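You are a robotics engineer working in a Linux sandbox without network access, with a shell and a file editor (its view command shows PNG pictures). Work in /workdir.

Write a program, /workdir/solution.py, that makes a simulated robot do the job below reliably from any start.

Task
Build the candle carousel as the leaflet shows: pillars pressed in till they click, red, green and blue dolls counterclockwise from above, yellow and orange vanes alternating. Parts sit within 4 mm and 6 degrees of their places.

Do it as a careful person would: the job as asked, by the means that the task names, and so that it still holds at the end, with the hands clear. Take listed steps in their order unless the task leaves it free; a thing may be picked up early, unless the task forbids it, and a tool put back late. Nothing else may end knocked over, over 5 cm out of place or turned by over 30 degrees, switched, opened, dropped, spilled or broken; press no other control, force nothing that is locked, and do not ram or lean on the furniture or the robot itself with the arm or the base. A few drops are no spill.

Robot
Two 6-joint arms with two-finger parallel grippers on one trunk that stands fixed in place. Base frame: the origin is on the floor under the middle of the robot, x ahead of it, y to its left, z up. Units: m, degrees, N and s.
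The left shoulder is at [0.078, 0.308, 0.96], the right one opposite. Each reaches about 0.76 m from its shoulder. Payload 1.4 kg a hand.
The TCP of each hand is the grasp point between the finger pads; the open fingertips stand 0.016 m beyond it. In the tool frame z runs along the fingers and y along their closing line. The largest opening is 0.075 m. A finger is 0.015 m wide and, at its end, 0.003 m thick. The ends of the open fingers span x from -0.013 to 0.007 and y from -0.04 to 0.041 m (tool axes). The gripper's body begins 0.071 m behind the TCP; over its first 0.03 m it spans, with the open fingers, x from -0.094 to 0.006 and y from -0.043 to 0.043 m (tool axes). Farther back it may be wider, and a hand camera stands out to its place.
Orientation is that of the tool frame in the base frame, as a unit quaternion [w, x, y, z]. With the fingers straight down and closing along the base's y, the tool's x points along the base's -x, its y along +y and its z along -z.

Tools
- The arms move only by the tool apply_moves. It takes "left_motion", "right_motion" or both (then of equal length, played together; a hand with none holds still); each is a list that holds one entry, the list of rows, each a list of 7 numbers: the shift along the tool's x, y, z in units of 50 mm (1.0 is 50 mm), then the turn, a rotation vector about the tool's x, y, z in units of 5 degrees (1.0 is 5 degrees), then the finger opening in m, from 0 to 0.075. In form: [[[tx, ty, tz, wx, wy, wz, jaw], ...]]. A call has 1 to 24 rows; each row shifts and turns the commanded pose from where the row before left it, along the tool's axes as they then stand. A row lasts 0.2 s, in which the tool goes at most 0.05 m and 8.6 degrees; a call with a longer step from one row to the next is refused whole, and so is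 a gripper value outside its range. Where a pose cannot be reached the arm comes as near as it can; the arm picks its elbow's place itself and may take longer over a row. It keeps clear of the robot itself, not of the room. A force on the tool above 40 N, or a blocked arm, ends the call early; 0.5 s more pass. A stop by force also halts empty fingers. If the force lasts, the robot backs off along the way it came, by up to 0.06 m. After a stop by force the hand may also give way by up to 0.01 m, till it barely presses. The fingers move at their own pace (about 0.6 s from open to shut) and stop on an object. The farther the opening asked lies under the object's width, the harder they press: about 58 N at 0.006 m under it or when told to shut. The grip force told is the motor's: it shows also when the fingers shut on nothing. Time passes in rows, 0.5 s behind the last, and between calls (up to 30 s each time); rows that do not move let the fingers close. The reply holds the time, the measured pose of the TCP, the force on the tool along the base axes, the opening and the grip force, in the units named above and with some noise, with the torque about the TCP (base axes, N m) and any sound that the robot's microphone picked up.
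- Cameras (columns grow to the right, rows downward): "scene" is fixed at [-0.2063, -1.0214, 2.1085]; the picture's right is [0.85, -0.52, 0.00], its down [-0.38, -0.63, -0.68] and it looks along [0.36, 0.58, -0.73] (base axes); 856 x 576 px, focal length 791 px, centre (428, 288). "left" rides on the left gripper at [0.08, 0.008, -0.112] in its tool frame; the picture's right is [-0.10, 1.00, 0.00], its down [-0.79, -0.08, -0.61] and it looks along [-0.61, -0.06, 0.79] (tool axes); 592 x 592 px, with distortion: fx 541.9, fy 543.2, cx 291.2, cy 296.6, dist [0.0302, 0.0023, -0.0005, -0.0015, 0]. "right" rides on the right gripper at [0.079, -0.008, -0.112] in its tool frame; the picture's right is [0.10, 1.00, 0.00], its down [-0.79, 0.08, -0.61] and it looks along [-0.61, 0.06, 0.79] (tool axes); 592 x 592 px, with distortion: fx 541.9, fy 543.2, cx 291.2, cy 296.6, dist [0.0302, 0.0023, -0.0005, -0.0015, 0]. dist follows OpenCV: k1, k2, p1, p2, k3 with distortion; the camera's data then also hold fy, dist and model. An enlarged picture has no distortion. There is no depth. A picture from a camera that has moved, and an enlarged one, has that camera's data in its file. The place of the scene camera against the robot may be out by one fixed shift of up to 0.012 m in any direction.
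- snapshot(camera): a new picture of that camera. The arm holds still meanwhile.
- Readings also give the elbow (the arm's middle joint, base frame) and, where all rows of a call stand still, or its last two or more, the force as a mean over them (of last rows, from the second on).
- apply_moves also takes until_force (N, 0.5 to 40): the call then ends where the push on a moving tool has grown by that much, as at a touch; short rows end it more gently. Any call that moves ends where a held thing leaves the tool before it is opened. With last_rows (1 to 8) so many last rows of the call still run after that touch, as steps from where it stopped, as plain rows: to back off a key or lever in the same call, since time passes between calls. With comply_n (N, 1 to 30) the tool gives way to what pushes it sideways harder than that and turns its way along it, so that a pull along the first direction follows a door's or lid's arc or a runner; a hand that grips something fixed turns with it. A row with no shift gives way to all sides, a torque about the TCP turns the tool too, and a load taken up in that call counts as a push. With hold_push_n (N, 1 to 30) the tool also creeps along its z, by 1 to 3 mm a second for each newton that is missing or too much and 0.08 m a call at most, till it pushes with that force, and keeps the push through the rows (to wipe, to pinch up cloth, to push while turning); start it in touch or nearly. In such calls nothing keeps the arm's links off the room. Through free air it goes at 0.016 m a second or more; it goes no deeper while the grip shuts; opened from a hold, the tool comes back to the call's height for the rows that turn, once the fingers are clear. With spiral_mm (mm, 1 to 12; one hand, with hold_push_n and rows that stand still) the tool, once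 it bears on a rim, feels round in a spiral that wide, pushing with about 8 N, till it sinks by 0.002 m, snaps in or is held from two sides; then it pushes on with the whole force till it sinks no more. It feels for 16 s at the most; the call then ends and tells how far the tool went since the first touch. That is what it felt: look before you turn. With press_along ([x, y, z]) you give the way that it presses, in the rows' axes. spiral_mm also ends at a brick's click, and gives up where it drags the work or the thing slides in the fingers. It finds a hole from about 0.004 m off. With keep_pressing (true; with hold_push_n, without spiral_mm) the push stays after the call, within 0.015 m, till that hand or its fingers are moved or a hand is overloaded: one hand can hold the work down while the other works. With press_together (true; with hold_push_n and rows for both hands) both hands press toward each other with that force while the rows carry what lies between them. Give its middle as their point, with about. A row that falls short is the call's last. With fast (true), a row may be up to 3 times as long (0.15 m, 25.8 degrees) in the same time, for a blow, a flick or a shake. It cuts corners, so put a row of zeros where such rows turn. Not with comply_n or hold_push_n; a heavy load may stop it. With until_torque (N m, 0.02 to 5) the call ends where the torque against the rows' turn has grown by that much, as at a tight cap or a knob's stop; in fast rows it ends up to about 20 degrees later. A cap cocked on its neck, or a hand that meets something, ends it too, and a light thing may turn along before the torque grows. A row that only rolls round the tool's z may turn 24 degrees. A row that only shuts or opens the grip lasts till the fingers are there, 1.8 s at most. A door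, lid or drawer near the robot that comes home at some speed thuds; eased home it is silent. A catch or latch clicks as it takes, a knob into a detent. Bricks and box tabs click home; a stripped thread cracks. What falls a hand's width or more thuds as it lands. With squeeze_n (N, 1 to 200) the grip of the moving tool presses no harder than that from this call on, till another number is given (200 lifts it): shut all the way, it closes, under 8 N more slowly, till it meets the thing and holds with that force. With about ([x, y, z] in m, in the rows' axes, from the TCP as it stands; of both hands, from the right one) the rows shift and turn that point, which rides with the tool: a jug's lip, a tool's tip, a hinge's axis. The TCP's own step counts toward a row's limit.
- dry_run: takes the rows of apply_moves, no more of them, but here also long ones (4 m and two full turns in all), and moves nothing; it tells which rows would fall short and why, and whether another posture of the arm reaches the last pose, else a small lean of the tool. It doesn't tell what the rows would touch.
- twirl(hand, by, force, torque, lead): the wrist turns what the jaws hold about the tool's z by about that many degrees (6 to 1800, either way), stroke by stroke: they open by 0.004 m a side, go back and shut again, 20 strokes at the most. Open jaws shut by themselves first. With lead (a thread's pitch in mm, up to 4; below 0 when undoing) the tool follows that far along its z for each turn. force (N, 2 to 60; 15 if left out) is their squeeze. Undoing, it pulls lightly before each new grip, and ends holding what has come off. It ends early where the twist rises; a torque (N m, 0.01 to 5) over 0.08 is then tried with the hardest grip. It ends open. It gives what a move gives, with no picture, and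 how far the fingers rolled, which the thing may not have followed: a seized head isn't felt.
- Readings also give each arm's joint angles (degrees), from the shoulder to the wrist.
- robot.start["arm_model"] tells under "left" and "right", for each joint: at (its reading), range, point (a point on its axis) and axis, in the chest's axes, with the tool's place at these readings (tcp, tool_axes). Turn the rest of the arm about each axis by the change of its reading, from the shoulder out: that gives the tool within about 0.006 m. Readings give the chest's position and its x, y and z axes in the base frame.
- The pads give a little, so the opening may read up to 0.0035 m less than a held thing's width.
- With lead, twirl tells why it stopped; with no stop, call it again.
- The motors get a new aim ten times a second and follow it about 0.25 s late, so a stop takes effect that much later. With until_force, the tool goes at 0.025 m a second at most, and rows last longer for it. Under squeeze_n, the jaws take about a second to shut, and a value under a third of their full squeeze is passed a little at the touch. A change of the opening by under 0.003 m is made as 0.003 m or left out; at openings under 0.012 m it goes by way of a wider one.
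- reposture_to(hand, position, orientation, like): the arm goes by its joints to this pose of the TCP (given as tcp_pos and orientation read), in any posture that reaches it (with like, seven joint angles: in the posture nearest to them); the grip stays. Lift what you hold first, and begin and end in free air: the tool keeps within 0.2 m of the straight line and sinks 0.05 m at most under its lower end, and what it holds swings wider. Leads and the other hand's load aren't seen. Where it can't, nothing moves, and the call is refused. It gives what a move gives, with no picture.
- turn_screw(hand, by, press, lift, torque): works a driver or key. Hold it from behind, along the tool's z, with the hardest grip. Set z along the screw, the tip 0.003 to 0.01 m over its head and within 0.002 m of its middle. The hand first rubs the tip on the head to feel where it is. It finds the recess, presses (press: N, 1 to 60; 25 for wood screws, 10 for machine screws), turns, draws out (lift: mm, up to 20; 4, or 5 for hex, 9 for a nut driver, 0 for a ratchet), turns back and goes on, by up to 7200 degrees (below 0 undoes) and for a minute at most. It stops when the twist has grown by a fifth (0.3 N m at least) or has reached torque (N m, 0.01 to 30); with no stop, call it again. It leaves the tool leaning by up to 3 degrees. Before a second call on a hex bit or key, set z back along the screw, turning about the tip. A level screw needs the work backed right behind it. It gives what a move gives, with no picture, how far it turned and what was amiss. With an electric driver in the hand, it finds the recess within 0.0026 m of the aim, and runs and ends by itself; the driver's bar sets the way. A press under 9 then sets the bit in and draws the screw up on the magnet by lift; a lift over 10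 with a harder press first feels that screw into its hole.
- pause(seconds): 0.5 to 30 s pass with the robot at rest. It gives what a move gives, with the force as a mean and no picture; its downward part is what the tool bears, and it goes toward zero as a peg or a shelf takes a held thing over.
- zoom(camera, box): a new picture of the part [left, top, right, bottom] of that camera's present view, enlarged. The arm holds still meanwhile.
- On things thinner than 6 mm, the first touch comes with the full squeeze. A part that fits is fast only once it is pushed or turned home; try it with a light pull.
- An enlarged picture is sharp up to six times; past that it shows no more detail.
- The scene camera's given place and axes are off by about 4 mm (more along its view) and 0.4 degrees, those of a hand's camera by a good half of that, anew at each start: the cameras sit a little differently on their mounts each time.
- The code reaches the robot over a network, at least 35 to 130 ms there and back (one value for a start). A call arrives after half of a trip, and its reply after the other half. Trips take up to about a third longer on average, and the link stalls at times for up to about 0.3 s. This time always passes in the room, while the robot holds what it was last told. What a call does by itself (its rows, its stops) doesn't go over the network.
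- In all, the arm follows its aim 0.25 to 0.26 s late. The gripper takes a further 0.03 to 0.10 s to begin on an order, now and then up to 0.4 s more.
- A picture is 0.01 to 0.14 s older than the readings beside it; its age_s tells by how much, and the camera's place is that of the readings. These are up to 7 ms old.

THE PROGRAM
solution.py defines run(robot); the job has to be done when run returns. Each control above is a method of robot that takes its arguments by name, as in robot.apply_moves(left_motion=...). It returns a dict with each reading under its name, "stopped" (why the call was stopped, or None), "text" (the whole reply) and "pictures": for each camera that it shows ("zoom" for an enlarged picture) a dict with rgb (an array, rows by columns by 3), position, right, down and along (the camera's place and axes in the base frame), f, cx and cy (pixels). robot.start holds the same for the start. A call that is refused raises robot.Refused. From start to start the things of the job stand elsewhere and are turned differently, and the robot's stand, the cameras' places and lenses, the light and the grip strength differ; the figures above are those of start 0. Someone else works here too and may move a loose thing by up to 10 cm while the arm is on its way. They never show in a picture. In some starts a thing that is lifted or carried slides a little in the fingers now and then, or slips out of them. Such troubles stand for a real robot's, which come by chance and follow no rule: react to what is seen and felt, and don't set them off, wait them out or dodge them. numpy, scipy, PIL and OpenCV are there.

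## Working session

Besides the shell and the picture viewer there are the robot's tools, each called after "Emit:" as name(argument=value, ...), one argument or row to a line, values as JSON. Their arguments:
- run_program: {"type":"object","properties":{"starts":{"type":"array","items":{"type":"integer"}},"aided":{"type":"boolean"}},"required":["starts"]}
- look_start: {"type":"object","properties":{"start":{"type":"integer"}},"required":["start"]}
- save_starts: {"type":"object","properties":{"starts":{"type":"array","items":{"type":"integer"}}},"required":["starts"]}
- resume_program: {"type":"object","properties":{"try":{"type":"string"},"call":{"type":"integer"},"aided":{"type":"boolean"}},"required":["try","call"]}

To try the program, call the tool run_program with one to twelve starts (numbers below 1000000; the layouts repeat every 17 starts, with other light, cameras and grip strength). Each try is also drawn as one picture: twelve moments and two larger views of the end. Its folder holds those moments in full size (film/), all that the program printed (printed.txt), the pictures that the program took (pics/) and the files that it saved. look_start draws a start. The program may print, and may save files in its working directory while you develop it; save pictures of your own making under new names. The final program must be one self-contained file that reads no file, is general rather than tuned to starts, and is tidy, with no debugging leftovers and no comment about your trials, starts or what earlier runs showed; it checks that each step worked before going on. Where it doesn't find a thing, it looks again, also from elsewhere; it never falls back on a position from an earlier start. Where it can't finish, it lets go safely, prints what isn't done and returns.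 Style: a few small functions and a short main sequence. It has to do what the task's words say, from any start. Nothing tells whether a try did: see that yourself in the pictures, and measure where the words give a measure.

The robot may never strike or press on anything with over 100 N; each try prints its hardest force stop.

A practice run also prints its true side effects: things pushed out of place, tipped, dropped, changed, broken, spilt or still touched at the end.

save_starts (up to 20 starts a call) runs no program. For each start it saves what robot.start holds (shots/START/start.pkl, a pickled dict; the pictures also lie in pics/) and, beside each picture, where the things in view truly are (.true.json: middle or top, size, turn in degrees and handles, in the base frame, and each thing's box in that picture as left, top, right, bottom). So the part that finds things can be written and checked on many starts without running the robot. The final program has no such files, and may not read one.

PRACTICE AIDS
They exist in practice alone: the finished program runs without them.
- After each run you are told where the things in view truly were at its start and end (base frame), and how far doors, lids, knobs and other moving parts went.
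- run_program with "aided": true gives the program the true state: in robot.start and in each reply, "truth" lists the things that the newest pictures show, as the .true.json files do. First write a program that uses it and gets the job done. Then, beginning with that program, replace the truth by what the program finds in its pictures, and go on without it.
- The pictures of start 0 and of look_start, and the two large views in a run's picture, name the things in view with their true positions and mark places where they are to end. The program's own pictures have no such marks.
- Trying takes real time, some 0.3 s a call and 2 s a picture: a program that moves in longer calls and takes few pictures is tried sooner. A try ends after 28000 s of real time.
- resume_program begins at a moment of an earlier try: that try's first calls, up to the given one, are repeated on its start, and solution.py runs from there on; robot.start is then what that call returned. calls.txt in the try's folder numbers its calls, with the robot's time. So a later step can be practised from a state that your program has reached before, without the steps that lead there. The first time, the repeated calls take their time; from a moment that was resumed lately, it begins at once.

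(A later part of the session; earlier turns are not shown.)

Emit:
run_program(
  starts=[13,19,21,23],
  aided=true,
)

```text
start 13: the program ran to its end; ended at 203 s after 112 calls; force stops 0; side effects: none; picture: runs/021_start13/film.png
truly, at the start (base frame, m): carousel base middle [0.522, 0.037, 0.75], turned -92.0 degrees; doll turntable middle [0.406, 0.416, 0.834], turned -77.0 degrees; red carousel doll middle [0.507, 0.221, 0.773], turned -84.0 degrees; green carousel doll middle [0.526, 0.342, 0.773], turned -90.0 degrees; blue carousel doll middle [0.525, 0.27, 0.773], turned -88.0 degrees; carousel bridge middle [0.615, 0.285, 0.747], turned -57.0 degrees; rotor hub middle [0.574, 0.489, 0.762], turned -86.0 degrees; yellow vane middle [0.419, -0.173, 0.766], turned 7.0 degrees; orange vane middle [0.425, -0.223, 0.766], turned 7.0 degrees; yellow vane middle [0.444, -0.372, 0.766], turned 7.0 degrees; orange vane middle [0.431, -0.273, 0.766], turned 7.0 degrees; yellow vane middle [0.45, -0.421, 0.766], turned 7.0 degrees; orange vane middle [0.437, -0.322, 0.766], turned 7.0 degrees; tea light middle [0.512, -0.126, 0.748], turned -94.0 degrees; tea light middle [0.517, -0.2, 0.748], turned -58.0 degrees; tea light middle [0.611, -0.177, 0.748], turned -128.0 degrees
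truly, at the end (base frame, m): carousel base middle [0.523, 0.046, 0.75], turned -94.0 degrees; doll turntable middle [0.406, 0.416, 0.834], turned -77.0 degrees; red carousel doll middle [0.507, 0.221, 0.773], turned -84.0 degrees; green carousel doll middle [0.526, 0.342, 0.773], turned -90.0 degrees; blue carousel doll middle [0.525, 0.27, 0.773], turned -88.0 degrees; carousel bridge middle [0.615, 0.285, 0.747], turned -57.0 degrees; rotor hub middle [0.574, 0.489, 0.762], turned -86.0 degrees; yellow vane middle [0.419, -0.173, 0.766], turned 7.0 degrees; orange vane middle [0.425, -0.223, 0.766], turned 7.0 degrees; yellow vane middle [0.444, -0.372, 0.766], turned 7.0 degrees; orange vane middle [0.431, -0.273, 0.766], turned 7.0 degrees; yellow vane middle [0.45, -0.421, 0.766], turned 7.0 degrees; orange vane middle [0.437, -0.322, 0.766], turned 7.0 degrees; tea light middle [0.512, -0.126, 0.748], turned -94.0 degrees; tea light middle [0.517, -0.2, 0.748], turned -58.0 degrees; tea light middle [0.611, -0.177, 0.748], turned -128.0 degrees
FAILED step 1 the fingers missed the base

start 19: the program ran to its end; ended at 483 s after 310 calls; force stops 0; side effects: pyr vane2 is still touched; picture: runs/021_start19/film.png
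truly, at the start (base frame, m): carousel base middle [0.551, 0.04, 0.75], turned -86.0 degrees; doll turntable middle [0.423, 0.415, 0.834], turned -78.0 degrees; red carousel doll middle [0.587, 0.203, 0.773], turned -62.0 degrees; green carousel doll middle [0.402, 0.204, 0.773], turned -92.0 degrees; blue carousel doll middle [0.529, 0.198, 0.773], turned -98.0 degrees; carousel bridge middle [0.646, 0.302, 0.747], turned -87.0 degrees; rotor hub middle [0.549, 0.426, 0.762], turned -86.0 degrees; yellow vane middle [0.429, -0.135, 0.766], turned -5.0 degrees; orange vane middle [0.425, -0.184, 0.766], turned -5.0 degrees; yellow vane middle [0.413, -0.334, 0.766], turned -5.0 degrees; orange vane middle [0.421, -0.234, 0.766], turned -5.0 degrees; yellow vane middle [0.409, -0.384, 0.766], turned -5.0 degrees; orange vane middle [0.417, -0.284, 0.766], turned -5.0 degrees; tea light middle [0.594, -0.133, 0.748], turned -115.0 degrees; tea light middle [0.543, -0.217, 0.748], turned -101.0 degrees; tea light middle [0.655, -0.186, 0.748], turned -92.0 degrees
truly, at the end (base frame, m): carousel base middle [0.481, 0.043, 0.75], turned 2.0 degrees; doll turntable middle [0.481, 0.043, 0.833], turned -131.0 degrees; red carousel doll middle [0.587, 0.203, 0.773], turned -62.0 degrees; green carousel doll middle [0.402, 0.204, 0.773], turned -92.0 degrees; blue carousel doll middle [0.529, 0.198, 0.773], turned -98.0 degrees; carousel bridge middle [0.48, 0.043, 0.883], turned -178.0 degrees; rotor hub middle [0.481, 0.043, 0.925], turned -124.0 degrees; yellow vane middle [0.427, -0.137, 0.766], turned -6.0 degrees; orange vane middle [0.421, -0.187, 0.766], turned -6.0 degrees; yellow vane middle [0.459, -0.29, 0.969], turned 1.0 degrees; orange vane middle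 [0.416, -0.236, 0.766], turned -6.0 degrees; yellow vane middle [0.4, -0.386, 0.766], turned -6.0 degrees; orange vane middle [0.411, -0.286, 0.766], turned -6.0 degrees; tea light middle [0.594, -0.133, 0.748], turned -115.0 degrees; tea light middle [0.543, -0.217, 0.748], turned -101.0 degrees; tea light middle [0.655, -0.186, 0.748], turned -92.0 degrees
FAILED step 7 no free way for the right arm

start 21: the program ran to its end; ended at 544 s after 350 calls; force stops 0; side effects: none; picture: runs/021_start21/film.png
truly, at the start (base frame, m): carousel base middle [0.553, 0.04, 0.75], turned -87.0 degrees; doll turntable middle [0.42, 0.426, 0.834], turned -83.0 degrees; red carousel doll middle [0.522, 0.194, 0.773], turned -86.0 degrees; green carousel doll middle [0.526, 0.343, 0.773], turned -86.0 degrees; blue carousel doll middle [0.525, 0.25, 0.773], turned -107.0 degrees; carousel bridge middle [0.624, 0.295, 0.747], turned -62.0 degrees; rotor hub middle [0.568, 0.45, 0.762], turned -65.0 degrees; yellow vane middle [0.417, -0.149, 0.766], turned -2.0 degrees; orange vane middle [0.415, -0.198, 0.766], turned -2.0 degrees; yellow vane middle [0.409, -0.348, 0.766], turned -2.0 degrees; orange vane middle [0.413, -0.248, 0.766], turned -2.0 degrees; yellow vane middle [0.407, -0.398, 0.766], turned -2.0 degrees; orange vane middle [0.411, -0.298, 0.766], turned -2.0 degrees; tea light middle [0.589, -0.154, 0.748], turned -70.0 degrees; tea light middle [0.6, -0.227, 0.748], turned -89.0 degrees; tea light middle [0.658, -0.285, 0.748], turned -100.0 degrees
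truly, at the end (base frame, m): carousel base middle [0.464, 0.043, 0.75], turned 0.0 degrees; doll turntable middle [0.464, 0.043, 0.833], turned -132.0 degrees; red carousel doll middle [0.522, 0.194, 0.773], turned -86.0 degrees; green carousel doll middle [0.526, 0.343, 0.773], turned -86.0 degrees; blue carousel doll middle [0.525, 0.25, 0.773], turned -107.0 degrees; carousel bridge middle [0.624, 0.295, 0.747], turned -62.0 degrees; rotor hub middle [0.568, 0.45, 0.762], turned -65.0 degrees; yellow vane middle [0.417, -0.149, 0.766], turned -2.0 degrees; orange vane middle [0.415, -0.198, 0.766], turned -2.0 degrees; yellow vane middle [0.409, -0.348, 0.766], turned -2.0 degrees; orange vane middle [0.413, -0.248, 0.766], turned -2.0 degrees; yellow vane middle [0.407, -0.398, 0.766], turned -2.0 degrees; orange vane middle [0.411, -0.298, 0.766], turned -2.0 degrees; tea light middle [0.4, -0.021, 0.763], turned -26.0 degrees; tea light middle [0.399, 0.106, 0.763], turned -2.0 degrees; tea light middle [0.527, -0.02, 0.763], turned -2.0 degrees
FAILED step 9 the bridge cannot be moved on

start 23: the program ran to its end; ended at 776 s after 519 calls; force stops 0; side effects: none; picture: runs/021_start23/film.png
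truly, at the start (base frame, m): carousel base middle [0.542, 0.04, 0.75], turned -91.0 degrees; doll turntable middle [0.397, 0.404, 0.834], turned -72.0 degrees; red carousel doll middle [0.515, 0.202, 0.773], turned -97.0 degrees; green carousel doll middle [0.523, 0.391, 0.773], turned -102.0 degrees; carousel bridge middle [0.568, 0.264, 0.747], turned -90.0 degrees; rotor hub middle [0.672, 0.453, 0.762], turned -70.0 degrees; yellow vane middle [0.415, -0.168, 0.766], turned 4.0 degrees; orange vane middle [0.418, -0.218, 0.766], turned 3.0 degrees; yellow vane middle [0.427, -0.368, 0.766], turned 3.0 degrees; orange vane middle [0.421, -0.268, 0.766], turned 3.0 degrees; yellow vane middle [0.43, -0.417, 0.766], turned 3.0 degrees; orange vane middle [0.424, -0.318, 0.766], turned 3.0 degrees; tea light middle [0.619, -0.151, 0.748], turned -78.0 degrees; tea light middle [0.534, -0.148, 0.748], turned -103.0 degrees; tea light middle [0.635, -0.284, 0.748], turned -81.0 degrees; tea light middle [0.552, -0.349, 0.748], turned -78.0 degrees
truly, at the end (base frame, m): carousel base middle [0.479, 0.018, 0.75], turned -178.0 degrees; doll turntable middle [0.479, 0.018, 0.833], turned -130.0 degrees; red carousel doll middle [0.515, 0.202, 0.773], turned -97.0 degrees; green carousel doll middle [0.523, 0.391, 0.773], turned -102.0 degrees; blue carousel doll middle [0.518, 0.259, 0.773], turned -99.0 degrees; carousel bridge middle [0.478, 0.018, 0.883], turned 2.0 degrees; rotor hub middle [0.479, 0.018, 0.925], turned -101.0 degrees; yellow vane middle [0.415, -0.168, 0.766], turned 4.0 degrees; orange vane middle [0.418, -0.218, 0.766], turned 3.0 degrees; yellow vane middle [0.427, -0.368, 0.766], turned 3.0 degrees; orange vane middle [0.421, -0.268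, 0.766], turned 3.0 degrees; yellow vane middle [0.43, -0.417, 0.766], turned 3.0 degrees; orange vane middle [0.424, -0.318, 0.766], turned 3.0 degrees; tea light middle [0.412, 0.079, 0.763], turned -95.0 degrees; tea light middle [0.539, 0.084, 0.763], turned -43.0 degrees; tea light middle [0.417, -0.049, 0.763], turned -51.0 degrees
ok t=776
```

```bash
cd /workdir/dev; python3 brief.py 021 | cut -c1-700
```

```text
== 021_start13
 ck1@15 27s: NOTE tints [41. -154. -113. -111. 111. 105.]
 end@112: STE togo [-41.8 -7.6 0.] -89.3 gap 0.0 @32 TROUBLE the fingers missed the base STE togo [-41. -7.4 0.] -89.1 gap 0.0 @52 TROUBLE the fingers missed the base STE togo [-41. -7.9 0.] -89.1 gap 0.0 @72 TROUBLE the fingers missed the base STE togo [-39.4 -8.9 0.] -89.2 gap 0.0 @92 TROUBLE the fingers missed the base STE togo [-40.2 -10.6 0.] -89.1 gap 0.0 @112 TROUBLE the fingers missed the base GAVE UP the fingers missed the base
== 021_start19
 ck1@57 96s: @26 TROUBLE not found: tea light NOTE tints [792. -1092. -779. -667. 597. 405.]
 ck2@75 38s: STE togo [-69.4 -3.7 0.] 88.4 gap 8.6 togo [-1.3 -10.8 -0.] 0.1
 ck3@108 47s: l turntable gap 9.2 h3 [0. 0.4 5.1] [0.1 0.4 0.1] sits [-0.4 -0.4 -0.] [0.2 -0. 0.]
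 ck4@147 56s: l pillar gap 17.2 h4 [0. 0. 5.3] [-0.1 0.1 0.8] p12F p20F @142 SOUND ['heard: snap'] p27T sits [-0.1 -0. -0.2] [0.3 -0.3 0.]
 ck5@179 47s: l pillar gap 17.2 h2 [0. 0.2 6.9] [0.1 0.1 0.7] p12F @174 SOUND ['heard: snap'] p20T sits [-0.1 -0.1 -0.1] [0.1 -0.1 0.]
 ck6@239 87s: STE togo [-49. 25.8 0.] -22.9 togo [-11.2 7.2 0.] -0.1 l bridge gap 25.1 h7 [-1.3 1.4 17.1] [0.2 -0.1 0.5] sits [-0.5 -0.2 0.3] [0.1 0. 0.2]
 ck7@280 54s: l hub gap 16.8 h6 [0.5 0.1 6.7] [0.4 0. -0.7] sits [-0.1 -0. -0.5] [0.1 0.2 -0.]
 end@310: r yellow vane gap 12.2 @295 TROUBLE no free way for the right arm @304 TROUBLE no free way for the right arm @306 TROUBLE no free way for the right arm @308 TROUBLE no free way for the right arm @310 TROUBLE no free way for the right arm GAVE UP no free way for the right arm
== 021_start21
 ck1@15 25s: NOTE tints [46. -163. -145. -141. 126. 120.]
 ck2@33 39s: STE togo [-86.2 0.7 0.] 89.7 gap 9.0 togo [-2.6 -7.9 -0.] 1.9
 ck3@63 45s: l turntable gap 9.0 h2 [-0.1 0. 6.8] [-0.2 0.2 0.2] sits [-0.1 -0.3 0.] [0.2 0. -0.]
 ck4@101 54s: l pillar gap 16.8 h4 [-0. 0. 8.] [-0. 0.2 1.] p12F p20F @96 SOUND ['heard: snap'] p27T sits [-0.2 -0. -0.] [0.2 -0.3 0.]
 ck5@137 51s: l pillar gap 17.2 h3 [-0.1 0.2 6.1] [-0.1 0.1 1.1] p12F @132 SOUND ['heard: snap'] p20T sits [0. -0. 0.] [0.4 0.1 -0.]
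 ck6@212 127s: r tea light gap 36.7 h6 [0.2 0.7 0.2] sits [0.1 0.6 0.2] [-0. -0.2 -0.] l tea light gap 36.7 h3 [-0.6 0.6 0.2] sits [-0.2 0.7 0.2] [0. 0.2 -0.]
 ck7@250 56s: r tea light gap 36.7 h5 [-0.4 -1. 0.3] sits [-0.1 0.8 0.3] [-0.2 -0.2 -0.]
 ck8@297 67s: r tea light gap 36.7 h8 [0.8 0.5 1.4] sits [-0.4 0.6 0.2] [-0. -0.2 -0.]
 ck9@340 60s: r tea light gap 36.7 h7 [0.7 -0.4 0.4] sits [-0.4 0.5 0.3] [-0. -0.2 -0.]
 end@350: STE togo [-44.1 8.7 0.] -4.6 @340 TROUBLE the bridge cannot be moved on STE togo [-44.1 8.7 0.] -4.6 @344 TROUBLE the bridge cannot be moved on STE togo [-44.1 8.7 0.] -4.6 @346 TROUBLE the bridge cannot be moved on STE togo [-44.1 8.7 0.] -4.6 @348 TROUBLE the bridge cannot be moved on STE togo [-44.1 8.7 0.] -4.6 @350 TROUBLE the bridge cannot be moved on GAVE UP the bridge cannot be moved on
== 021_start23
 ck1@15 26s: NOTE tints [35. -158. -129. -134. 118. 107.]
 ck2@49 70s: STE togo [-68.6 -28.2 0.] -89.9 gap 7.9 togo [1.7 -4.9 -0.] -7.1 gap 8.4 togo [-5.7 -5.6 -0.] -2.6
 ck3@88 56s: l turntable gap 9.4 h5 [-0.1 0.4 3.1] [-0.1 0.3 -0.] sits [-0.2 0.1 0.] [0.2 0. -0.]
 ck4@195 145s: l tea light gap 36.5 h15 [0.4 0.3 0.2] sits [-0.5 0. 0.2] [-0.1 0.1 0.] l tea light gap 36.5 h6 [-0.4 0.7 0.5] sits [0.2 0.5 0.] [-0.2 -0.2 -0.]
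 ck5@238 63s: r tea light gap 36.5 h6 [-0.3 -0.9 0.3] sits [-0.4 -0.6 0.1] [-0. -0.2 -0.]
 ck6@290 78s: r tea light @240 TROUBLE the tea light has moved r tea light gap 36.7 h8 [-0.2 0.8 0.5] sits [0.3 -0.7 0.2] [-0.1 -0.2 -0.]
 ck7@333 63s: r tea light gap 36.7 h7 [0.5 0.3 0.3] sits [-0.5 -0.7 0.1] [-0.1 0.1 0.]
 ck8@381 70s: l pillar gap 17.0 h7 [-0. -0.6 6.8] [0.2 0.4 0.9] p12F @376 SOUND ['heard: snap'] p20T sits [-0.3 -0.1 -0.] [0.2 -0.4 0.]
 ck9@425 64s: l pillar gap 17.0 h6 [0.6 0.7 2.9] p12F @420 SOUND ['heard: snap'] p20T sits [-0.1 0.3 -0.3] [0.3 -0. 0.]
 ck10@465 68s: STE togo [12.9 -3.1 0.] 21.1 l bridge gap 25.0 h4 [-0.6 0.5 19.6] [0.6 -0.4 0.7] sits [0.4 -0.1 0.6] [-0.1 0.1 -0.1]
 ck11@519 71s: l hub gap 16.8 h5 [0.9 1.1 15.7] h4 [0.7 0.1 6.3] [-0.3 -0.3 -0.5] sits [-0.2 -0. -0.4] [0.1 0. -0.]
```

```bash
cd /workdir; ls; ls dev; wc -l src/*.py; cat dev/sol_steps.py; cat dev/harness.py
```

```text
dev
pics
runs
shots
solution.py
src
start0
__pycache__
aim.py
base0.py
brief.py
build.py
ck.txt
core.py
e1.py
f1.py
g1.py
g2.py
g3.py
g4.py
g5.py
g6.py
g7.py
harness.py
jd.py
kin.py
meas.py
ov.py
ovz.py
plan0.py
plan1.py
plan2.py
plan3.py
plan4.py
plan5.py
plan6.py
plan7.py
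plan8.py
rp.py
sh4.sh
shadow.py
sol_steps.py
src_018
src_019
src_020
sub.py
t1.py
t10.py
t11.py
t12.py
t13.py
t14.py
t2.py
t3.py
t4.py
t5.py
t6.py
t7.py
t8.py
t9.py
tune.py
view.py
  141 src/a_geom.py
   61 src/b_shapes.py
  316 src/c_world.py
  356 src/d_arm.py
  120 src/e_kit.py
  100 src/f_plan.py
  313 src/g_hand.py
  119 src/h_main.py
 1526 total
import sys,os
sys.path.insert(0,'/workdir/dev')
import harness,core
from core import *
from harness import log,trace
for n in 'travel reach grab pick let_go steer line_up wriggle press_home put_in leave drag recover survey'.split(): trace(n)
harness.S.cap=800
def steps(k):
    c=core;s=int(os.getcwd().split('start')[-1])
    a=[(c.begin,),(c.place_base,),(c.fit_turntable,)];d=[(c.fit_doll,n) for n in range(3)];p=[(c.fit_pillar,-1),(c.fit_pillar,1)]
    l=[(c.fit_far_light,),(c.fit_light,315),(c.fit_light,135),(c.fit_light,225)]
    b=[(c.fit_bridge,),(c.fit_hub,)];v=[(c.fit_vane,n) for n in range(6)]
    L={13:a+p+b+v,19:a+p+b+v,21:a+p+l+b,23:a+l+p+b}.get(s,a+d+p+l+b+v)
    return [lambda x=x:c.persist(k,*x) for x in L]
def run(robot):
    harness.run(robot,steps)
"""dev only: logging, checkpoints"""
import sys,os,pickle,glob,time,json,traceback,functools
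os.environ['OPENBLAS_NUM_THREADS']='1'
import numpy as np,cv2
cv2.setNumThreads(1)
import core
from core import *
np.set_printoptions(precision=1,suppress=True,linewidth=200)
S=type('S',(),dict(calls=0,t=0.,truth={},pics=0,f=None,kit=None,depth=0,rec=[],t0=time.time(),view=None))
def log(*a,side=None,data=None):
    if data is not None:
        with open('data.pkl','ab') as f: pickle.dump((S.calls,a[0].strip(),side,data),f)
    if str(a[0]).strip()=='C': return
    if S.f is None: S.f=open('log.txt','a',buffering=1)
    print('%4d %6.1f '%(S.calls,S.t)+' '*S.depth+' '.join(str(x) for x in a),file=S.f)
core.log=log
class Stop(BaseException): pass
S.cap=9999
class Proxy:
    def __init__(s,r): s.r,s.start,s.Refused=r,r.start,r.Refused
    def __getattr__(s,n):
        def call(**k):
            flush()
            if S.t>S.cap: raise Stop()
            r=getattr(s.r,n)(**k);S.calls+=1;S.t=r.get('time',S.t);S.last=r
            if r.get('pictures'): S.pics+=1
            if r.get('truth'): S.truth=r['truth']
            if r.get('stopped') or 'out of reach' in r['text']: log('STOPPED',r['stopped'] or 'out of reach')
            snd=[l for l in r.get('text','').split('\n') if 'sound' in l.lower() or 'heard' in l.lower()]
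            if snd: log('SOUND',snd)
            with open('rec.pkl','ab') as f: pickle.dump((S.calls,n,k,{a:b for a,b in r.items() if a!='pictures'}),f)
            return r
        return call
def things():
    t=S.truth
    return t['things'] if isinstance(t,dict) and 'things' in t else t
def overlay(v,s=1.5):
    im=cv2.resize((v.rgb[...,::-1]*255).astype(np.uint8),None,fx=s,fy=s,interpolation=cv2.INTER_CUBIC)
    for t in v.world.things:
        if t.found and t.name not in('palm','camera'):
            X,n,c,w=v.outline(t)
            for a,b in zip(((v.project(X)+.5)*s-.5)[::2],w[::2]): cv2.circle(im,(int(a[0]*8),int(a[1]*8)),6,(255,255,0) if b==1 else (255,0,255),-1,cv2.LINE_AA,3)
    return im
def flush():
    if S.view is not None:
        v,n=S.view;S.view=None
        if v.fits: log('  fits',' '.join(v.fits))
        if S.draw:
            os.makedirs('ov',exist_ok=True);im=overlay(v);cv2.putText(im,str(n),(8,30),0,1,(255,255,255),2);cv2.imwrite('ov/%04d.jpg'%n,im,[1,88])
S.draw=True
_view=Arm.view
def view(s,point=None):
    v=_view(s,point);v.fits=[];S.view=(v,S.calls)
    os.makedirs('st',exist_ok=True);dump(S.kit,'st/%04d.pkl'%S.calls,small=True)
    return v
Arm.view=view
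_fit=View.fit
def fit(s,t,least=.5,*a,**k):
    p=t.place.copy();r=_fit(s,t,least,*a,**k)
    if hasattr(s,'fits') and least>.3 : s.fits.append('%s:%s'%(t.name.replace(' ','')[:6],'-' if r is None else '%.2f'%r))
    return r
View.fit=fit
class P(pickle.Pickler):
    def persistent_id(s,o):
        if isinstance(o,Proxy): return 'robot'
        if o is s.kit.left.lens or o is s.kit.right.lens: return 'lens'+('left' if o is s.kit.left.lens else 'right')
        if isinstance(o,Shape): return 'shape'+str([t.shape for t in s.kit.world.things].index(o))
class U(pickle.Unpickler):
    def persistent_load(s,i): return s.robot if i=='robot' else getattr(s.fresh,i[4:]).lens if i.startswith('lens') else s.fresh.world.things[int(i[5:])].shape
def dump(kit,f,small=False):
    for a in kit.arms: a.reply={k:v for k,v in a.reply.items() if k!='pictures'}
    with open(f,'wb') as h: p=P(h);p.kit=kit;p.dump(kit)
def undump(f,robot=None,fresh=None):
    class R: start=pickle.load(open(glob.glob(os.path.dirname(f)+'/start.pkl')[0] if os.path.exists(os.path.dirname(f)+'/start.pkl') else os.path.dirname(f)+'/../start.pkl','rb'))
    u=U(open(f,'rb'));u.robot=robot;u.fresh=fresh or Kit(R);return u.load()
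def key(r): return json.dumps([round(r['time'],1)]+[np.round(r[h+'_tcp_pos'],4).tolist() for h in('left','right')])
def checkpoint(kit,k):
    flush();S.proxy.pause(seconds=.5)
    f=os.path.abspath('ck_%02d.pkl'%k);dump(kit,f)
    with open('/workdir/dev/ck.txt','a') as h: h.write(json.dumps([key(S.last),f,k,S.calls])+'\n')
    log('CHECKPOINT',k,'real %.0f cpu %.0f pics %d'%(time.time()-S.t0,time.process_time(),S.pics))
def trace(name,post=None):
    fn=getattr(core,name)
    @functools.wraps(fn)
    def w(*a,**k):
        log(name,*[x.name if isinstance(x,Thing) else x.side for x in a if isinstance(x,(Thing,Arm))]);S.depth+=1
        try: r=fn(*a,**k)
        except Failed as e: log('FAILED',e);raise
        finally: S.depth-=1
        if post: log(' ->',post(r,*a,**k))
        return r
    setattr(core,name,w)
def run(robot,steps,stop=99):
    S.proxy=robot=Proxy(robot);first=0
    if robot.start['time']>0:
        r=robot.start;v=lambda k:np.hstack(json.loads(k))
        c=sorted(((np.abs(v(a[0])-v(key(r)))*np.r_[.002,np.ones(6)]).max(),-i,a) for i,a in enumerate(map(json.loads,open('/workdir/dev/ck.txt'))))[0]
        assert c[0]<.003,c
        _,f,first,S.calls=c[2];kit=undump(f,robot);S.t=r['time']
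        os.system('cp %s/start.pkl .'%os.path.dirname(f));log('RESUMED',f)
    else:
        pickle.dump(robot.start,open('start.pkl','wb'));kit=Kit(robot)
    S.kit=kit
    try:
        for k,step in list(enumerate(steps(kit)))[first:stop]:
            step();checkpoint(kit,k+1)
        print('ok t=%.0f'%S.t)
    except Failed as e: print('FAILED step',k,e);log('GAVE UP',e)
    except Stop: print('cap at step',k);log('GAVE UP cap')
    except Exception: log(traceback.format_exc());print(traceback.format_exc()[-300:])
    flush();dump(kit,'end.pkl')
```

```bash
cd /workdir; cat src/h_main.py src/g_hand.py
```

```text
# ---------------------------------------------------------------- the leaflet's steps

def bearing(seat):
    """In which direction a seat lies from its owner's middle."""
    return np.arctan2(*(seat.frame[:3, 3] - seat.owner.place)[1::-1])


def renumber(thing, period, yaw):
    """Counts the like seats of a round thing from the one that lies nearest to this direction (degrees)."""
    off = yaw_of(thing.frame) - yaw * DEG
    thing.correct(np.r_[np.zeros(5), wrap(off, period * DEG) - off])


def begin(kit):
    for arm in kit.arms:
        arm.glide(lookout(arm, *arm.place[:2]), step=0.03)
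    survey(kit)
    for rank, index in enumerate(kit.tints.argsort()):
        kit.vanes[index].name = "orange vane" if rank < 3 else "yellow vane"
    log('NOTE tints', kit.tints.round())


def place_base(kit):
    """Sets the base where the hands reach all its pockets: near the front edge, one pillar behind the other."""
    renumber(kit.base, 180, 0)
    frames = [shifted(pose(WORK_SPOT), [0, y * MM, 0]) for y in range(-20, 41, 5)]
    steer(kit, kit.base, GRIPS["base"], roomiest(kit, kit.base, frames, pose(WORK_SPOT)))


def fit_turntable(kit):
    install(kit, [kit.turntable], Seat(kit.base, spot(0, 0, BASE_TOP + 0.3), slack=0.7, play=spread(0.7, 0.2, 0.3, 2)))
    renumber(kit.turntable, 120, 145)


def fit_doll(kit, number):
    seat = Seat(kit.turntable, spot(0, 0, 0, 120 * number) @ spot(DOLL_SPAN, 0, DISC_TOP - 5))
    beyond = wrap(bearing(seat) - 150 * DEG)
    if abs(beyond) > 70 * DEG:
        steer(kit, kit.turntable, GRIPS["turntable"], kit.turntable.frame @ pose(turn=UP * (np.sign(beyond) * 45 * DEG - beyond)))
    install(kit, [kit.dolls[number]], seat)


def fit_pillar(kit, side):
    install(kit, kit.pillars, Seat(kit.base, spot(side * PILLAR_SPAN, 0, BASE_TOP), slack=0.7, clicks=True))


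def fit_light(kit, angle):
    install(kit, kit.lights, Seat(kit.base, spot(0, 0, 0, angle) @ spot(LIGHT_SPAN, 0, BASE_TOP - 5), slack=0.35))


def fit_far_light(kit):
    """Only the left hand reaches the far left pocket, so the right one passes it a tea light by way of the near one."""
    if not kit.left.held and not any(light.parent is kit.base for light in kit.lights):
        fit_light(kit, 135)
    for light in kit.lights:
        light.built_in = False
    fit_light(kit, 45)


def fit_bridge(kit):
    bridge, seat = kit.bridge, Seat(kit.base, spot(0, 0, BASE_TOP + PILLAR_TOP - 0.6), 180, 0.4, guide=kit.turntable, free=15.4)
    if bridge.parent is None:
        renumber(bridge, 180, -90)
        frames = [spot(x, y, TABLE / MM, yaw) for x in (560, 580, 600) for y in range(250, 311, 20) for yaw in (-68, -112)]
        steer(kit, bridge, BRIDGE_HOOK, roomiest(kit, bridge, frames, bridge.frame), lambda: choose_grasp(kit, [bridge], seat))
    install(kit, [bridge], seat)


def fit_hub(kit):
    install(kit, [kit.hub], Seat(kit.turntable, spot(0, 0, SHAFT_TOP), play=spread(0.7, 0.4, 0.8, 1.5)))
    for thing in [kit.turntable] + kit.dolls:
        thing.found = False  # from now on they turn along unseen
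    renumber(kit.hub, 60, 45)


def fit_vane(kit, number):
    """Puts a vane into the slot that faces the right hand's way, and by it turns the next slot there."""
    seat = Seat(kit.hub, spot(0, 0, 0, 60 * number) @ spot(SLOT_SPAN, 0, HUB_TOP), 360, 0.25)
    handles = [vane.local @ GRIPS["vane"].sites[0] for vane in kit.vanes if vane.built_in]
    if not handles:
        renumber(kit.hub, 60, 45)
    elif abs(wrap(bearing(seat) - 45 * DEG)) > 35 * DEG:
        steer(kit, kit.hub, Grip(7.5, 12.9, 6, 0, 25, handles), kit.hub.frame @ pose(turn=UP * wrap(55 * DEG - bearing(seat))))
    arm, vane = fetch(kit, [vane for vane in kit.vanes if vane.name.startswith(("yellow", "orange")[number % 2])], seat)
    put_in(arm, vane, seat)
    if number < 5:
        drag(arm, kit.hub, way_of(kit.hub, 0 * UP, -bearing(seat))[1:])
    leave(arm, vane, seat)


# ---------------------------------------------------------------- when things go wrong

def recover(kit):
    """After a step has failed: frees the hands, and looks for whatever is no longer where it was."""
    for arm in kit.arms:
        if arm.held and arm.gap < grip_of(arm.held).width - 6 * MM:
            arm.held.lose()
            arm.held = None
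        if not arm.held:
            arm.set_jaw(min(arm.gap + 0.006, OPEN))
    for arm in kit.arms:
        park(arm)
    if kit.missing():
        survey(kit)


def persist(kit, step, *details):
    """Does a step, and after a failure does it again."""
    for attempt in range(5):
        try:
            if attempt:
                recover(kit)
            return step(kit, *details)
        except (Failed, kit.left.robot.Refused) as trouble:
            log('TROUBLE', trouble)
            last = trouble
    raise Failed(last)


# ---------------------------------------------------------------- handling

def refit(view, thing, least):
    """Fits a thing that is not quite as expected, allowing it and the hand that holds it ever more to have shifted."""
    tries = []
    for wider in (0, 3, 8):
        before = view.world.save()
        thing.loosen(thing.drift * wider)
        if isinstance(thing.parent, Arm):
            thing.parent.loosen(SLACK * wider / 4)
        tries.append(((view.fit(thing, least) or 0) - 0.01 * wider, view.world.save()))
        view.world.restore(before)
    share, state = max(tries, key=lambda entry: entry[0])
    if share > least:
        view.world.restore(state)
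    return share > least


def look(arm, *wanted, close=None):
    """Takes a picture, and with the other hand one of a point from close, and fits what they show. The wanted things
    may have shifted; each must be seen."""
    if arm.held and arm.gap < grip_of(arm.held).width - 6 * MM:
        raise Failed("the %s slipped out of the fingers" % arm.held.name)
    for thing in arm.world.things:
        thing.shake(1 if thing in wanted or thing is wanted[0].root() else 0.1)
    views, unseen = [], set(wanted)
    for eye, point, others in [(arm, None, None), (arm.other, close, wanted[0].root().family())][:1 + (close is not None)]:
        eye.shake(np.full(6, 0.85))
        view = eye.view(point)
        views.append(view)
        shares = track(view, wanted, others)
        for thing in wanted:
            plain = view.outline(thing)[3].sum() > 60 and (others or thing is arm.held)
            if shares[thing] >= 0.5 or plain and refit(view, thing, 0.45):
                unseen.discard(thing)
    for thing in filter(unseen.__contains__, wanted):
        if not any([refit(view, thing, 0.3 if thing is arm.held else 0.42) for view in views]):
            miss(views[0], thing)


def miss(view, thing):
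    """Deals with a thing that is not where it was: it or its carrier may have been moved a little, or be lost."""
    root = thing.root()
    if root is not thing and refit(view, root, 0.55):
        root = thing
    elif root.parent is None and seek(view, root, root.place) and refit(view, thing, 0.42):
        return
    if not isinstance(root.parent, Arm):
        root.lose()
    raise Failed("the %s is not where it should be" % thing.name)


def park(arm, point=None):
    """Takes an idle hand out of the way, to where its camera looks at this point of the carousel."""
    eye = np.array([0.24, arm.sign * 0.38, 1.07])
    way = (WORK_SPOT if point is None else point) - eye
    frame = tool_pose(0 * UP, np.arctan2(way[1], way[0]), np.arctan2(np.hypot(*way[:2]), -way[2]) - 23 * DEG)
    askew = point is not None and frame[:3, 2] @ arm.frame[:3, 2] < np.cos(5 * DEG)
    if arm.held:
        travel(arm, lookout(arm, 0.42, arm.sign * 0.3))
    elif askew or np.linalg.norm(arm.camera.place - eye) > 0.05:
        travel(arm, shifted(frame, eye - carry(frame, arm.mount[:3, 3])), OPEN)


def reach(arm, part, grip, hold):
    """Brings the open hand round a part."""
    park(arm.other)
    arm.jaw = grip.opening
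    travel(arm, part.frame @ hold @ BACK @ spot(0, 0, -15))
    near_enough = np.clip((grip.opening - grip.width) / 4, 1.5 * MM, 3 * MM)
    expected = part.place
    look(arm, part)
    for stations in ((40, 26), (12,), (0,), (15, 0), (15, 0), (15, 0)):
        if np.linalg.norm(part.place - expected) > 0.02:
            raise Failed("the %s has moved" % part.name)
        arm.glide(*(part.frame @ hold @ spot(0, 0, -back) for back in stations), step=0.003 + stations[-1] * 1e-4)
        look(arm, part)
        goal = part.frame @ hold
        log('   miss', (inv(goal) @ arm.frame)[:3, 3] / MM, rotvec((inv(goal) @ arm.frame)[:3, :3]) / DEG, 'z %.1f' % ((arm.place[2] - goal[2, 3]) / MM))
        if np.linalg.norm(arm.place - goal[:3, 3]) < near_enough and abs(arm.place[2] - goal[2, 3]) < 1.6 * MM:
            return


def grab(arm, part, grip):
    """Shuts the fingers on a part."""
    arm.set_jaw(0, squeeze_n=grip.squeeze)
    log('   gap %.1f' % (arm.gap / MM))
    if not -4 * MM < arm.gap - grip.width < 2.5 * MM:
        arm.set_jaw(grip.opening)
        raise Failed("the fingers missed the " + part.name)


def pick(arm, part, hold):
    """Takes a part and lifts it clear; from then on it rides with the tool."""
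    grip = grip_of(part)
    reach(arm, part, grip, hold)
    local, keyed = inv(arm.frame) @ part.frame, len(grip.holds) < 3
    grab(arm, part, grip)
    local[1, 3] = 0
    part.hang(arm, local, spread(1, 1, 1.5, 1.5 * keyed))
    arm.held, arm.clicked, part.rest, part.drift = part, False, None, spread(0.3, 0.3, 0.4, 0.4 * keyed)
    start = arm.frame
    arm.glide(shifted(start, UP * (grip.depth + 0.002)), step=0.003, force=0)
    arm.glide(shifted(start, UP * (grip.depth + 0.02)), force=0)
    arm.friction.forget(5)
    look(arm, part)


def let_go(arm, grip):
    """Opens the hand and draws it back."""
    arm.held = None
    arm.set_jaw(grip.opening)
    arm.glide(arm.frame @ spot(0, 0, -15), arm.frame @ BACK, step=0.006)


def drag(arm, thing, way, force=0):
    """Takes a thing that the hand holds or touches through these frames, without lifting it."""
    local, movable, gap = inv(thing.frame) @ arm.frame, thing.parent is None, arm.gap
    if arm.glide(*(frame @ local for frame in way), step=0.008, force=force) and arm.gap > gap - 2 * MM:
        behind = np.clip(arm.chain.inverse(way[-1] @ local, arm.true)[0] - arm.true, -2.5 * DEG, 2.5 * DEG)
        arm.follow([arm.true + behind * share for share in (1, 1.4, 1.8)], force)
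    moved = inv(thing.frame) @ arm.frame @ inv(local)
    thing.correct(np.r_[moved[:2, 3] * movable, 0, 0, 0, yaw_of(moved)])
    thing.loosen(spread(10 * movable, yaw=6))
    thing.spun = 40 * (thing.shape in (BASE, TURNTABLE) and len(thing.family()) == 1)


def steer(kit, thing, grip, goal, enough=lambda: False):
    """Slides or turns a thing, stroke by stroke, to about this frame. A grip with no squeeze only pushes."""
    for _ in range(7):
        shift = (goal[:3, 3] - thing.place) * [1, 1, 0] * (thing.parent is None)
        turn = wrap(yaw_of(goal) - yaw_of(thing.frame))
        log('  left to go', shift / MM, turn / DEG)
        if np.linalg.norm(shift) < 0.013 and abs(turn) < 7 * DEG or enough():
            return
        arm, hold, way = choose_stroke(kit, thing, grip, way_of(thing, shift, turn))
        reach(arm, thing, grip, hold)
        if grip.squeeze:
            grab(arm, thing, grip)
        drag(arm, thing, way, 4 * (thing is kit.base))
        let_go(arm, grip)
        look(arm, thing)
    raise Failed("the %s does not go where it is wanted" % thing.name)


# ---------------------------------------------------------------- putting in

class Seat:
    """The place of a part on its owner. With no period (degrees) the part may face any way. It has to be lined up to
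    within the slack (mm) where it meets the rim, and then lies within the play. With a guide, the rim is the shoulder
    of that shaft, which lies by the free way (mm) below its tip."""

    def __init__(self, owner, local, period=None, slack=0.5, play=spread(0.5, 0.3, 0.5, 0.3), guide=None, free=0, clicks=False):
        self.owner, self.local, self.period, self.play, self.guide = owner, local, period and period * DEG, play, guide
        self.slack, self.free, self.clicks = slack * MM, free * MM, clicks
        self.turns = np.array([spot(0, 0, 0, yaw) for yaw in range(0, 360, period or 12)])

    @property
    def frame(self):
        return self.owner.frame @ self.local

    def facing(self, frame):
        """The seat, turned by whole periods (or freely) so that it faces most like this frame."""
        turn = yaw_of(inv(self.frame) @ frame)
        return self.frame @ pose(turn=UP * (turn - wrap(turn, self.period) if self.period else turn))

    def height(self, part):
        return (inv(self.frame) @ part.frame)[2, 3]

    def rim(self, part):
        return grip_of(part).depth - self.free

    def mouth(self, part):
        """The frame of the part as it meets the rim."""
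        frame = shifted(self.facing(part.frame), UP * self.rim(part))
        if self.guide:
            frame[:2, 3] = carry(self.guide.frame, UP * SHAFT_TOP * MM)[:2]
        return frame

    def look(self, arm, part):
        look(arm, self.guide or self.owner, part, close=self.mouth(part)[:3, 3])

    def holds(self, part):
        """Whether the part sits well here."""
        off = inv(self.facing(part.frame)) @ part.frame
        log('   sits', off[:3, 3] / MM, rotvec(off[:3, :3]) / DEG)
        return np.linalg.norm(off[:3, 3]) < 3.2 * MM and np.linalg.norm(rotvec(off[:3, :3])) < 5 * DEG


def landing(arm, part, goal):
    """The turns of the shoulder and the two wrist bends that land the foot of a held part as at the goal frame, and
    by how much it lands aside if either bend is left out."""
    foot, turns = UP * part.shape.points[:, 2].min(), np.zeros(6)
    for _ in range(3):
        frame, jacobian = arm.chain.forward(arm.true + turns)
        point = carry(frame @ part.local, foot)
        lever = jacobian[:3] + np.cross(jacobian[3:].T, point - frame[:3, 3]).T
        turns[[1, 3, 4]] += np.linalg.solve(lever[:, [1, 3, 4]], carry(goal, foot) - point)
    return turns, np.linalg.norm(lever - np.outer(lever[:, 1], lever[2] / lever[2, 1]), axis=0) * np.abs(turns)


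def dip(arm, turn, force=None):
    """Lowers or raises the tool by the shoulder alone: the other joints stay stuck, so the way is known exactly."""
    arm.follow([arm.true + SHOULDER * part for part in np.linspace(0, turn, 2 + int(abs(turn) / (0.35 * DEG)))[1:]], force)


def line_up(arm, part, seat, aside):
    """Brings a held part close over its seat, so that a dip of the shoulder lands it there. Gives that dip."""
    for count in range(16):
        seat.look(arm, part)
        goal = shifted(seat.mouth(part), aside)
        if np.linalg.norm((goal[:3, 3] - part.place)[:2]) > 0.025:
            raise Failed("the seat of the %s has moved" % part.name)
        turns, misses = landing(arm, part, goal)
        posture = arm.chain.inverse(goal @ inv(part.local), arm.true)[0]
        crooked = np.linalg.norm(rotvec((inv(goal) @ arm.chain.forward(arm.true + turns)[0] @ part.local)[:3, :3]))
        over = part.place[2] - goal[2, 3] - seat.free
        log('   hover', (inv(goal) @ part.frame)[:3, 3] / MM, 'crooked %.1f' % (crooked / DEG), 'turns', np.round(turns / DEG, 2).tolist(), misses[3:5] / MM)
        if crooked > (1 if seat.free else 1.5) * DEG or over > 14 * MM:
            arm.nudge(posture - arm.true - SHOULDER * (seat.free + 7 * MM) / -arm.chain.forward(posture)[1][2, 1])
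        elif misses.max() < seat.slack * (1 + count / 15):
            break
        elif over < 2 * MM:
            dip(arm, -0.8 * DEG)
        else:
            arm.nudge(turns * (misses > 0.7 * seat.slack))
    return turns[1]


def wriggle(arm, goal, force):
    """Presses toward a tool pose while the wrist goes round in small circles."""
    centre = arm.chain.inverse(goal, arm.true)[0] - (arm.true - arm.q) + arm.friction.lead(SHOULDER) + arm.bear(force, arm.q)
    angles = np.arange(13) * np.pi / 3
    size = (1.6 + 0.9 * np.sin(angles / 4)) * DEG
    circle = np.outer(size * np.cos(angles), np.eye(6)[3]) + np.outer(size * np.sin(angles), np.eye(6)[4])
    arm.send([*(centre + circle), centre, centre])


def ease_in(arm, part, seat, aside):
    """Lowers a held part into its seat. Tells whether it got there."""
    dip(arm, line_up(arm, part, seat, aside) + 1.3 * DEG, 0)
    log('   dipped', (inv(seat.frame) @ part.frame)[:3, 3] / MM)
    for attempt in range(4):
        seat.look(arm, part)
        log('   seen', (inv(seat.frame) @ part.frame)[:3, 3] / MM, rotvec((inv(seat.facing(part.frame)) @ part.frame)[:3, :3]) / DEG)
        if seat.height(part) < (5 if seat.clicks else 1.8) * MM:
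            return True
        if seat.height(part) > seat.rim(part) - 1 * MM or attempt == 3:
            return False
        goal = seat.facing(part.frame) @ inv(part.local)
        if attempt:
            wriggle(arm, goal, 3)
        else:
            arm.glide(goal, step=0.003, force=3)


def press_home(arm, part):
    for force in (12, 20, 27, 33, 33):
        if not arm.clicked:
            arm.follow([arm.true], force)
            log('   pressed', force, arm.clicked, part.place / MM)
    if not arm.clicked:
        raise Failed("the %s did not click" % part.name)


def put_in(arm, part, seat):
    """Carries a held part to its seat and puts it in. After a miss it lifts the part and aims a little differently."""
    grip, random, aside = grip_of(part), np.random.default_rng(), np.zeros(3)
    holds = seat.turns @ inv(part.local)
    choice = best_of(ease(arm, part, seat.frame, grip, holds, -2 * MM))
    if choice is None:
        raise Failed("the seat of the %s is out of reach" % part.name)
    park(arm.other, seat.mouth(part)[:3, 3])
    travel(arm, shifted(seat.frame @ holds[choice], UP * (grip.depth + 0.02)))
    part.loosen(3 * part.drift)
    for attempt in range(12):
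        if ease_in(arm, part, seat, aside):
            return seat.clicks and press_home(arm, part)
        aside = random.normal(size=3) * [1, 1, 0] * seat.slack * min(attempt / 3, 1.5)
        dip(arm, (grip.depth + 0.007 - seat.height(part)) / arm.chain.forward(arm.q)[1][2, 1])
    raise Failed("the %s did not go in" % part.name)


def leave(arm, part, seat):
    """Lets go of a part in its seat and checks how it sits."""
    part.hang(seat.owner, inv(seat.owner.frame) @ seat.facing(part.frame), seat.play * 2)
    part.drift, part.spun = seat.play, {TURNTABLE: 60, HUB: 30}.get(part.shape, 0)
    let_go(arm, grip_of(part))
    seat.look(arm, part)
    if not seat.holds(part):
        raise Failed("the %s does not sit well" % part.name)
    part.built_in, part.rest = True, seat.local


def fetch(kit, parts, seat):
    """Takes one of these like parts for the seat, first of all one that sits badly there. Gives the arm and the part."""
    for arm in kit.arms:
        if arm.held in parts:
            return arm, arm.held
    parts = [part for part in parts if not part.built_in]
    grasp = choose_grasp(kit, [part for part in parts if part.parent is seat.owner] or parts, seat)
    if grasp is None:
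        raise Failed("no grasp for the " + parts[0].name)
    pick(*grasp)
    return grasp[:2]


def install(kit, parts, seat):
    arm, part = fetch(kit, parts, seat)
    put_in(arm, part, seat)
    leave(arm, part, seat)
```

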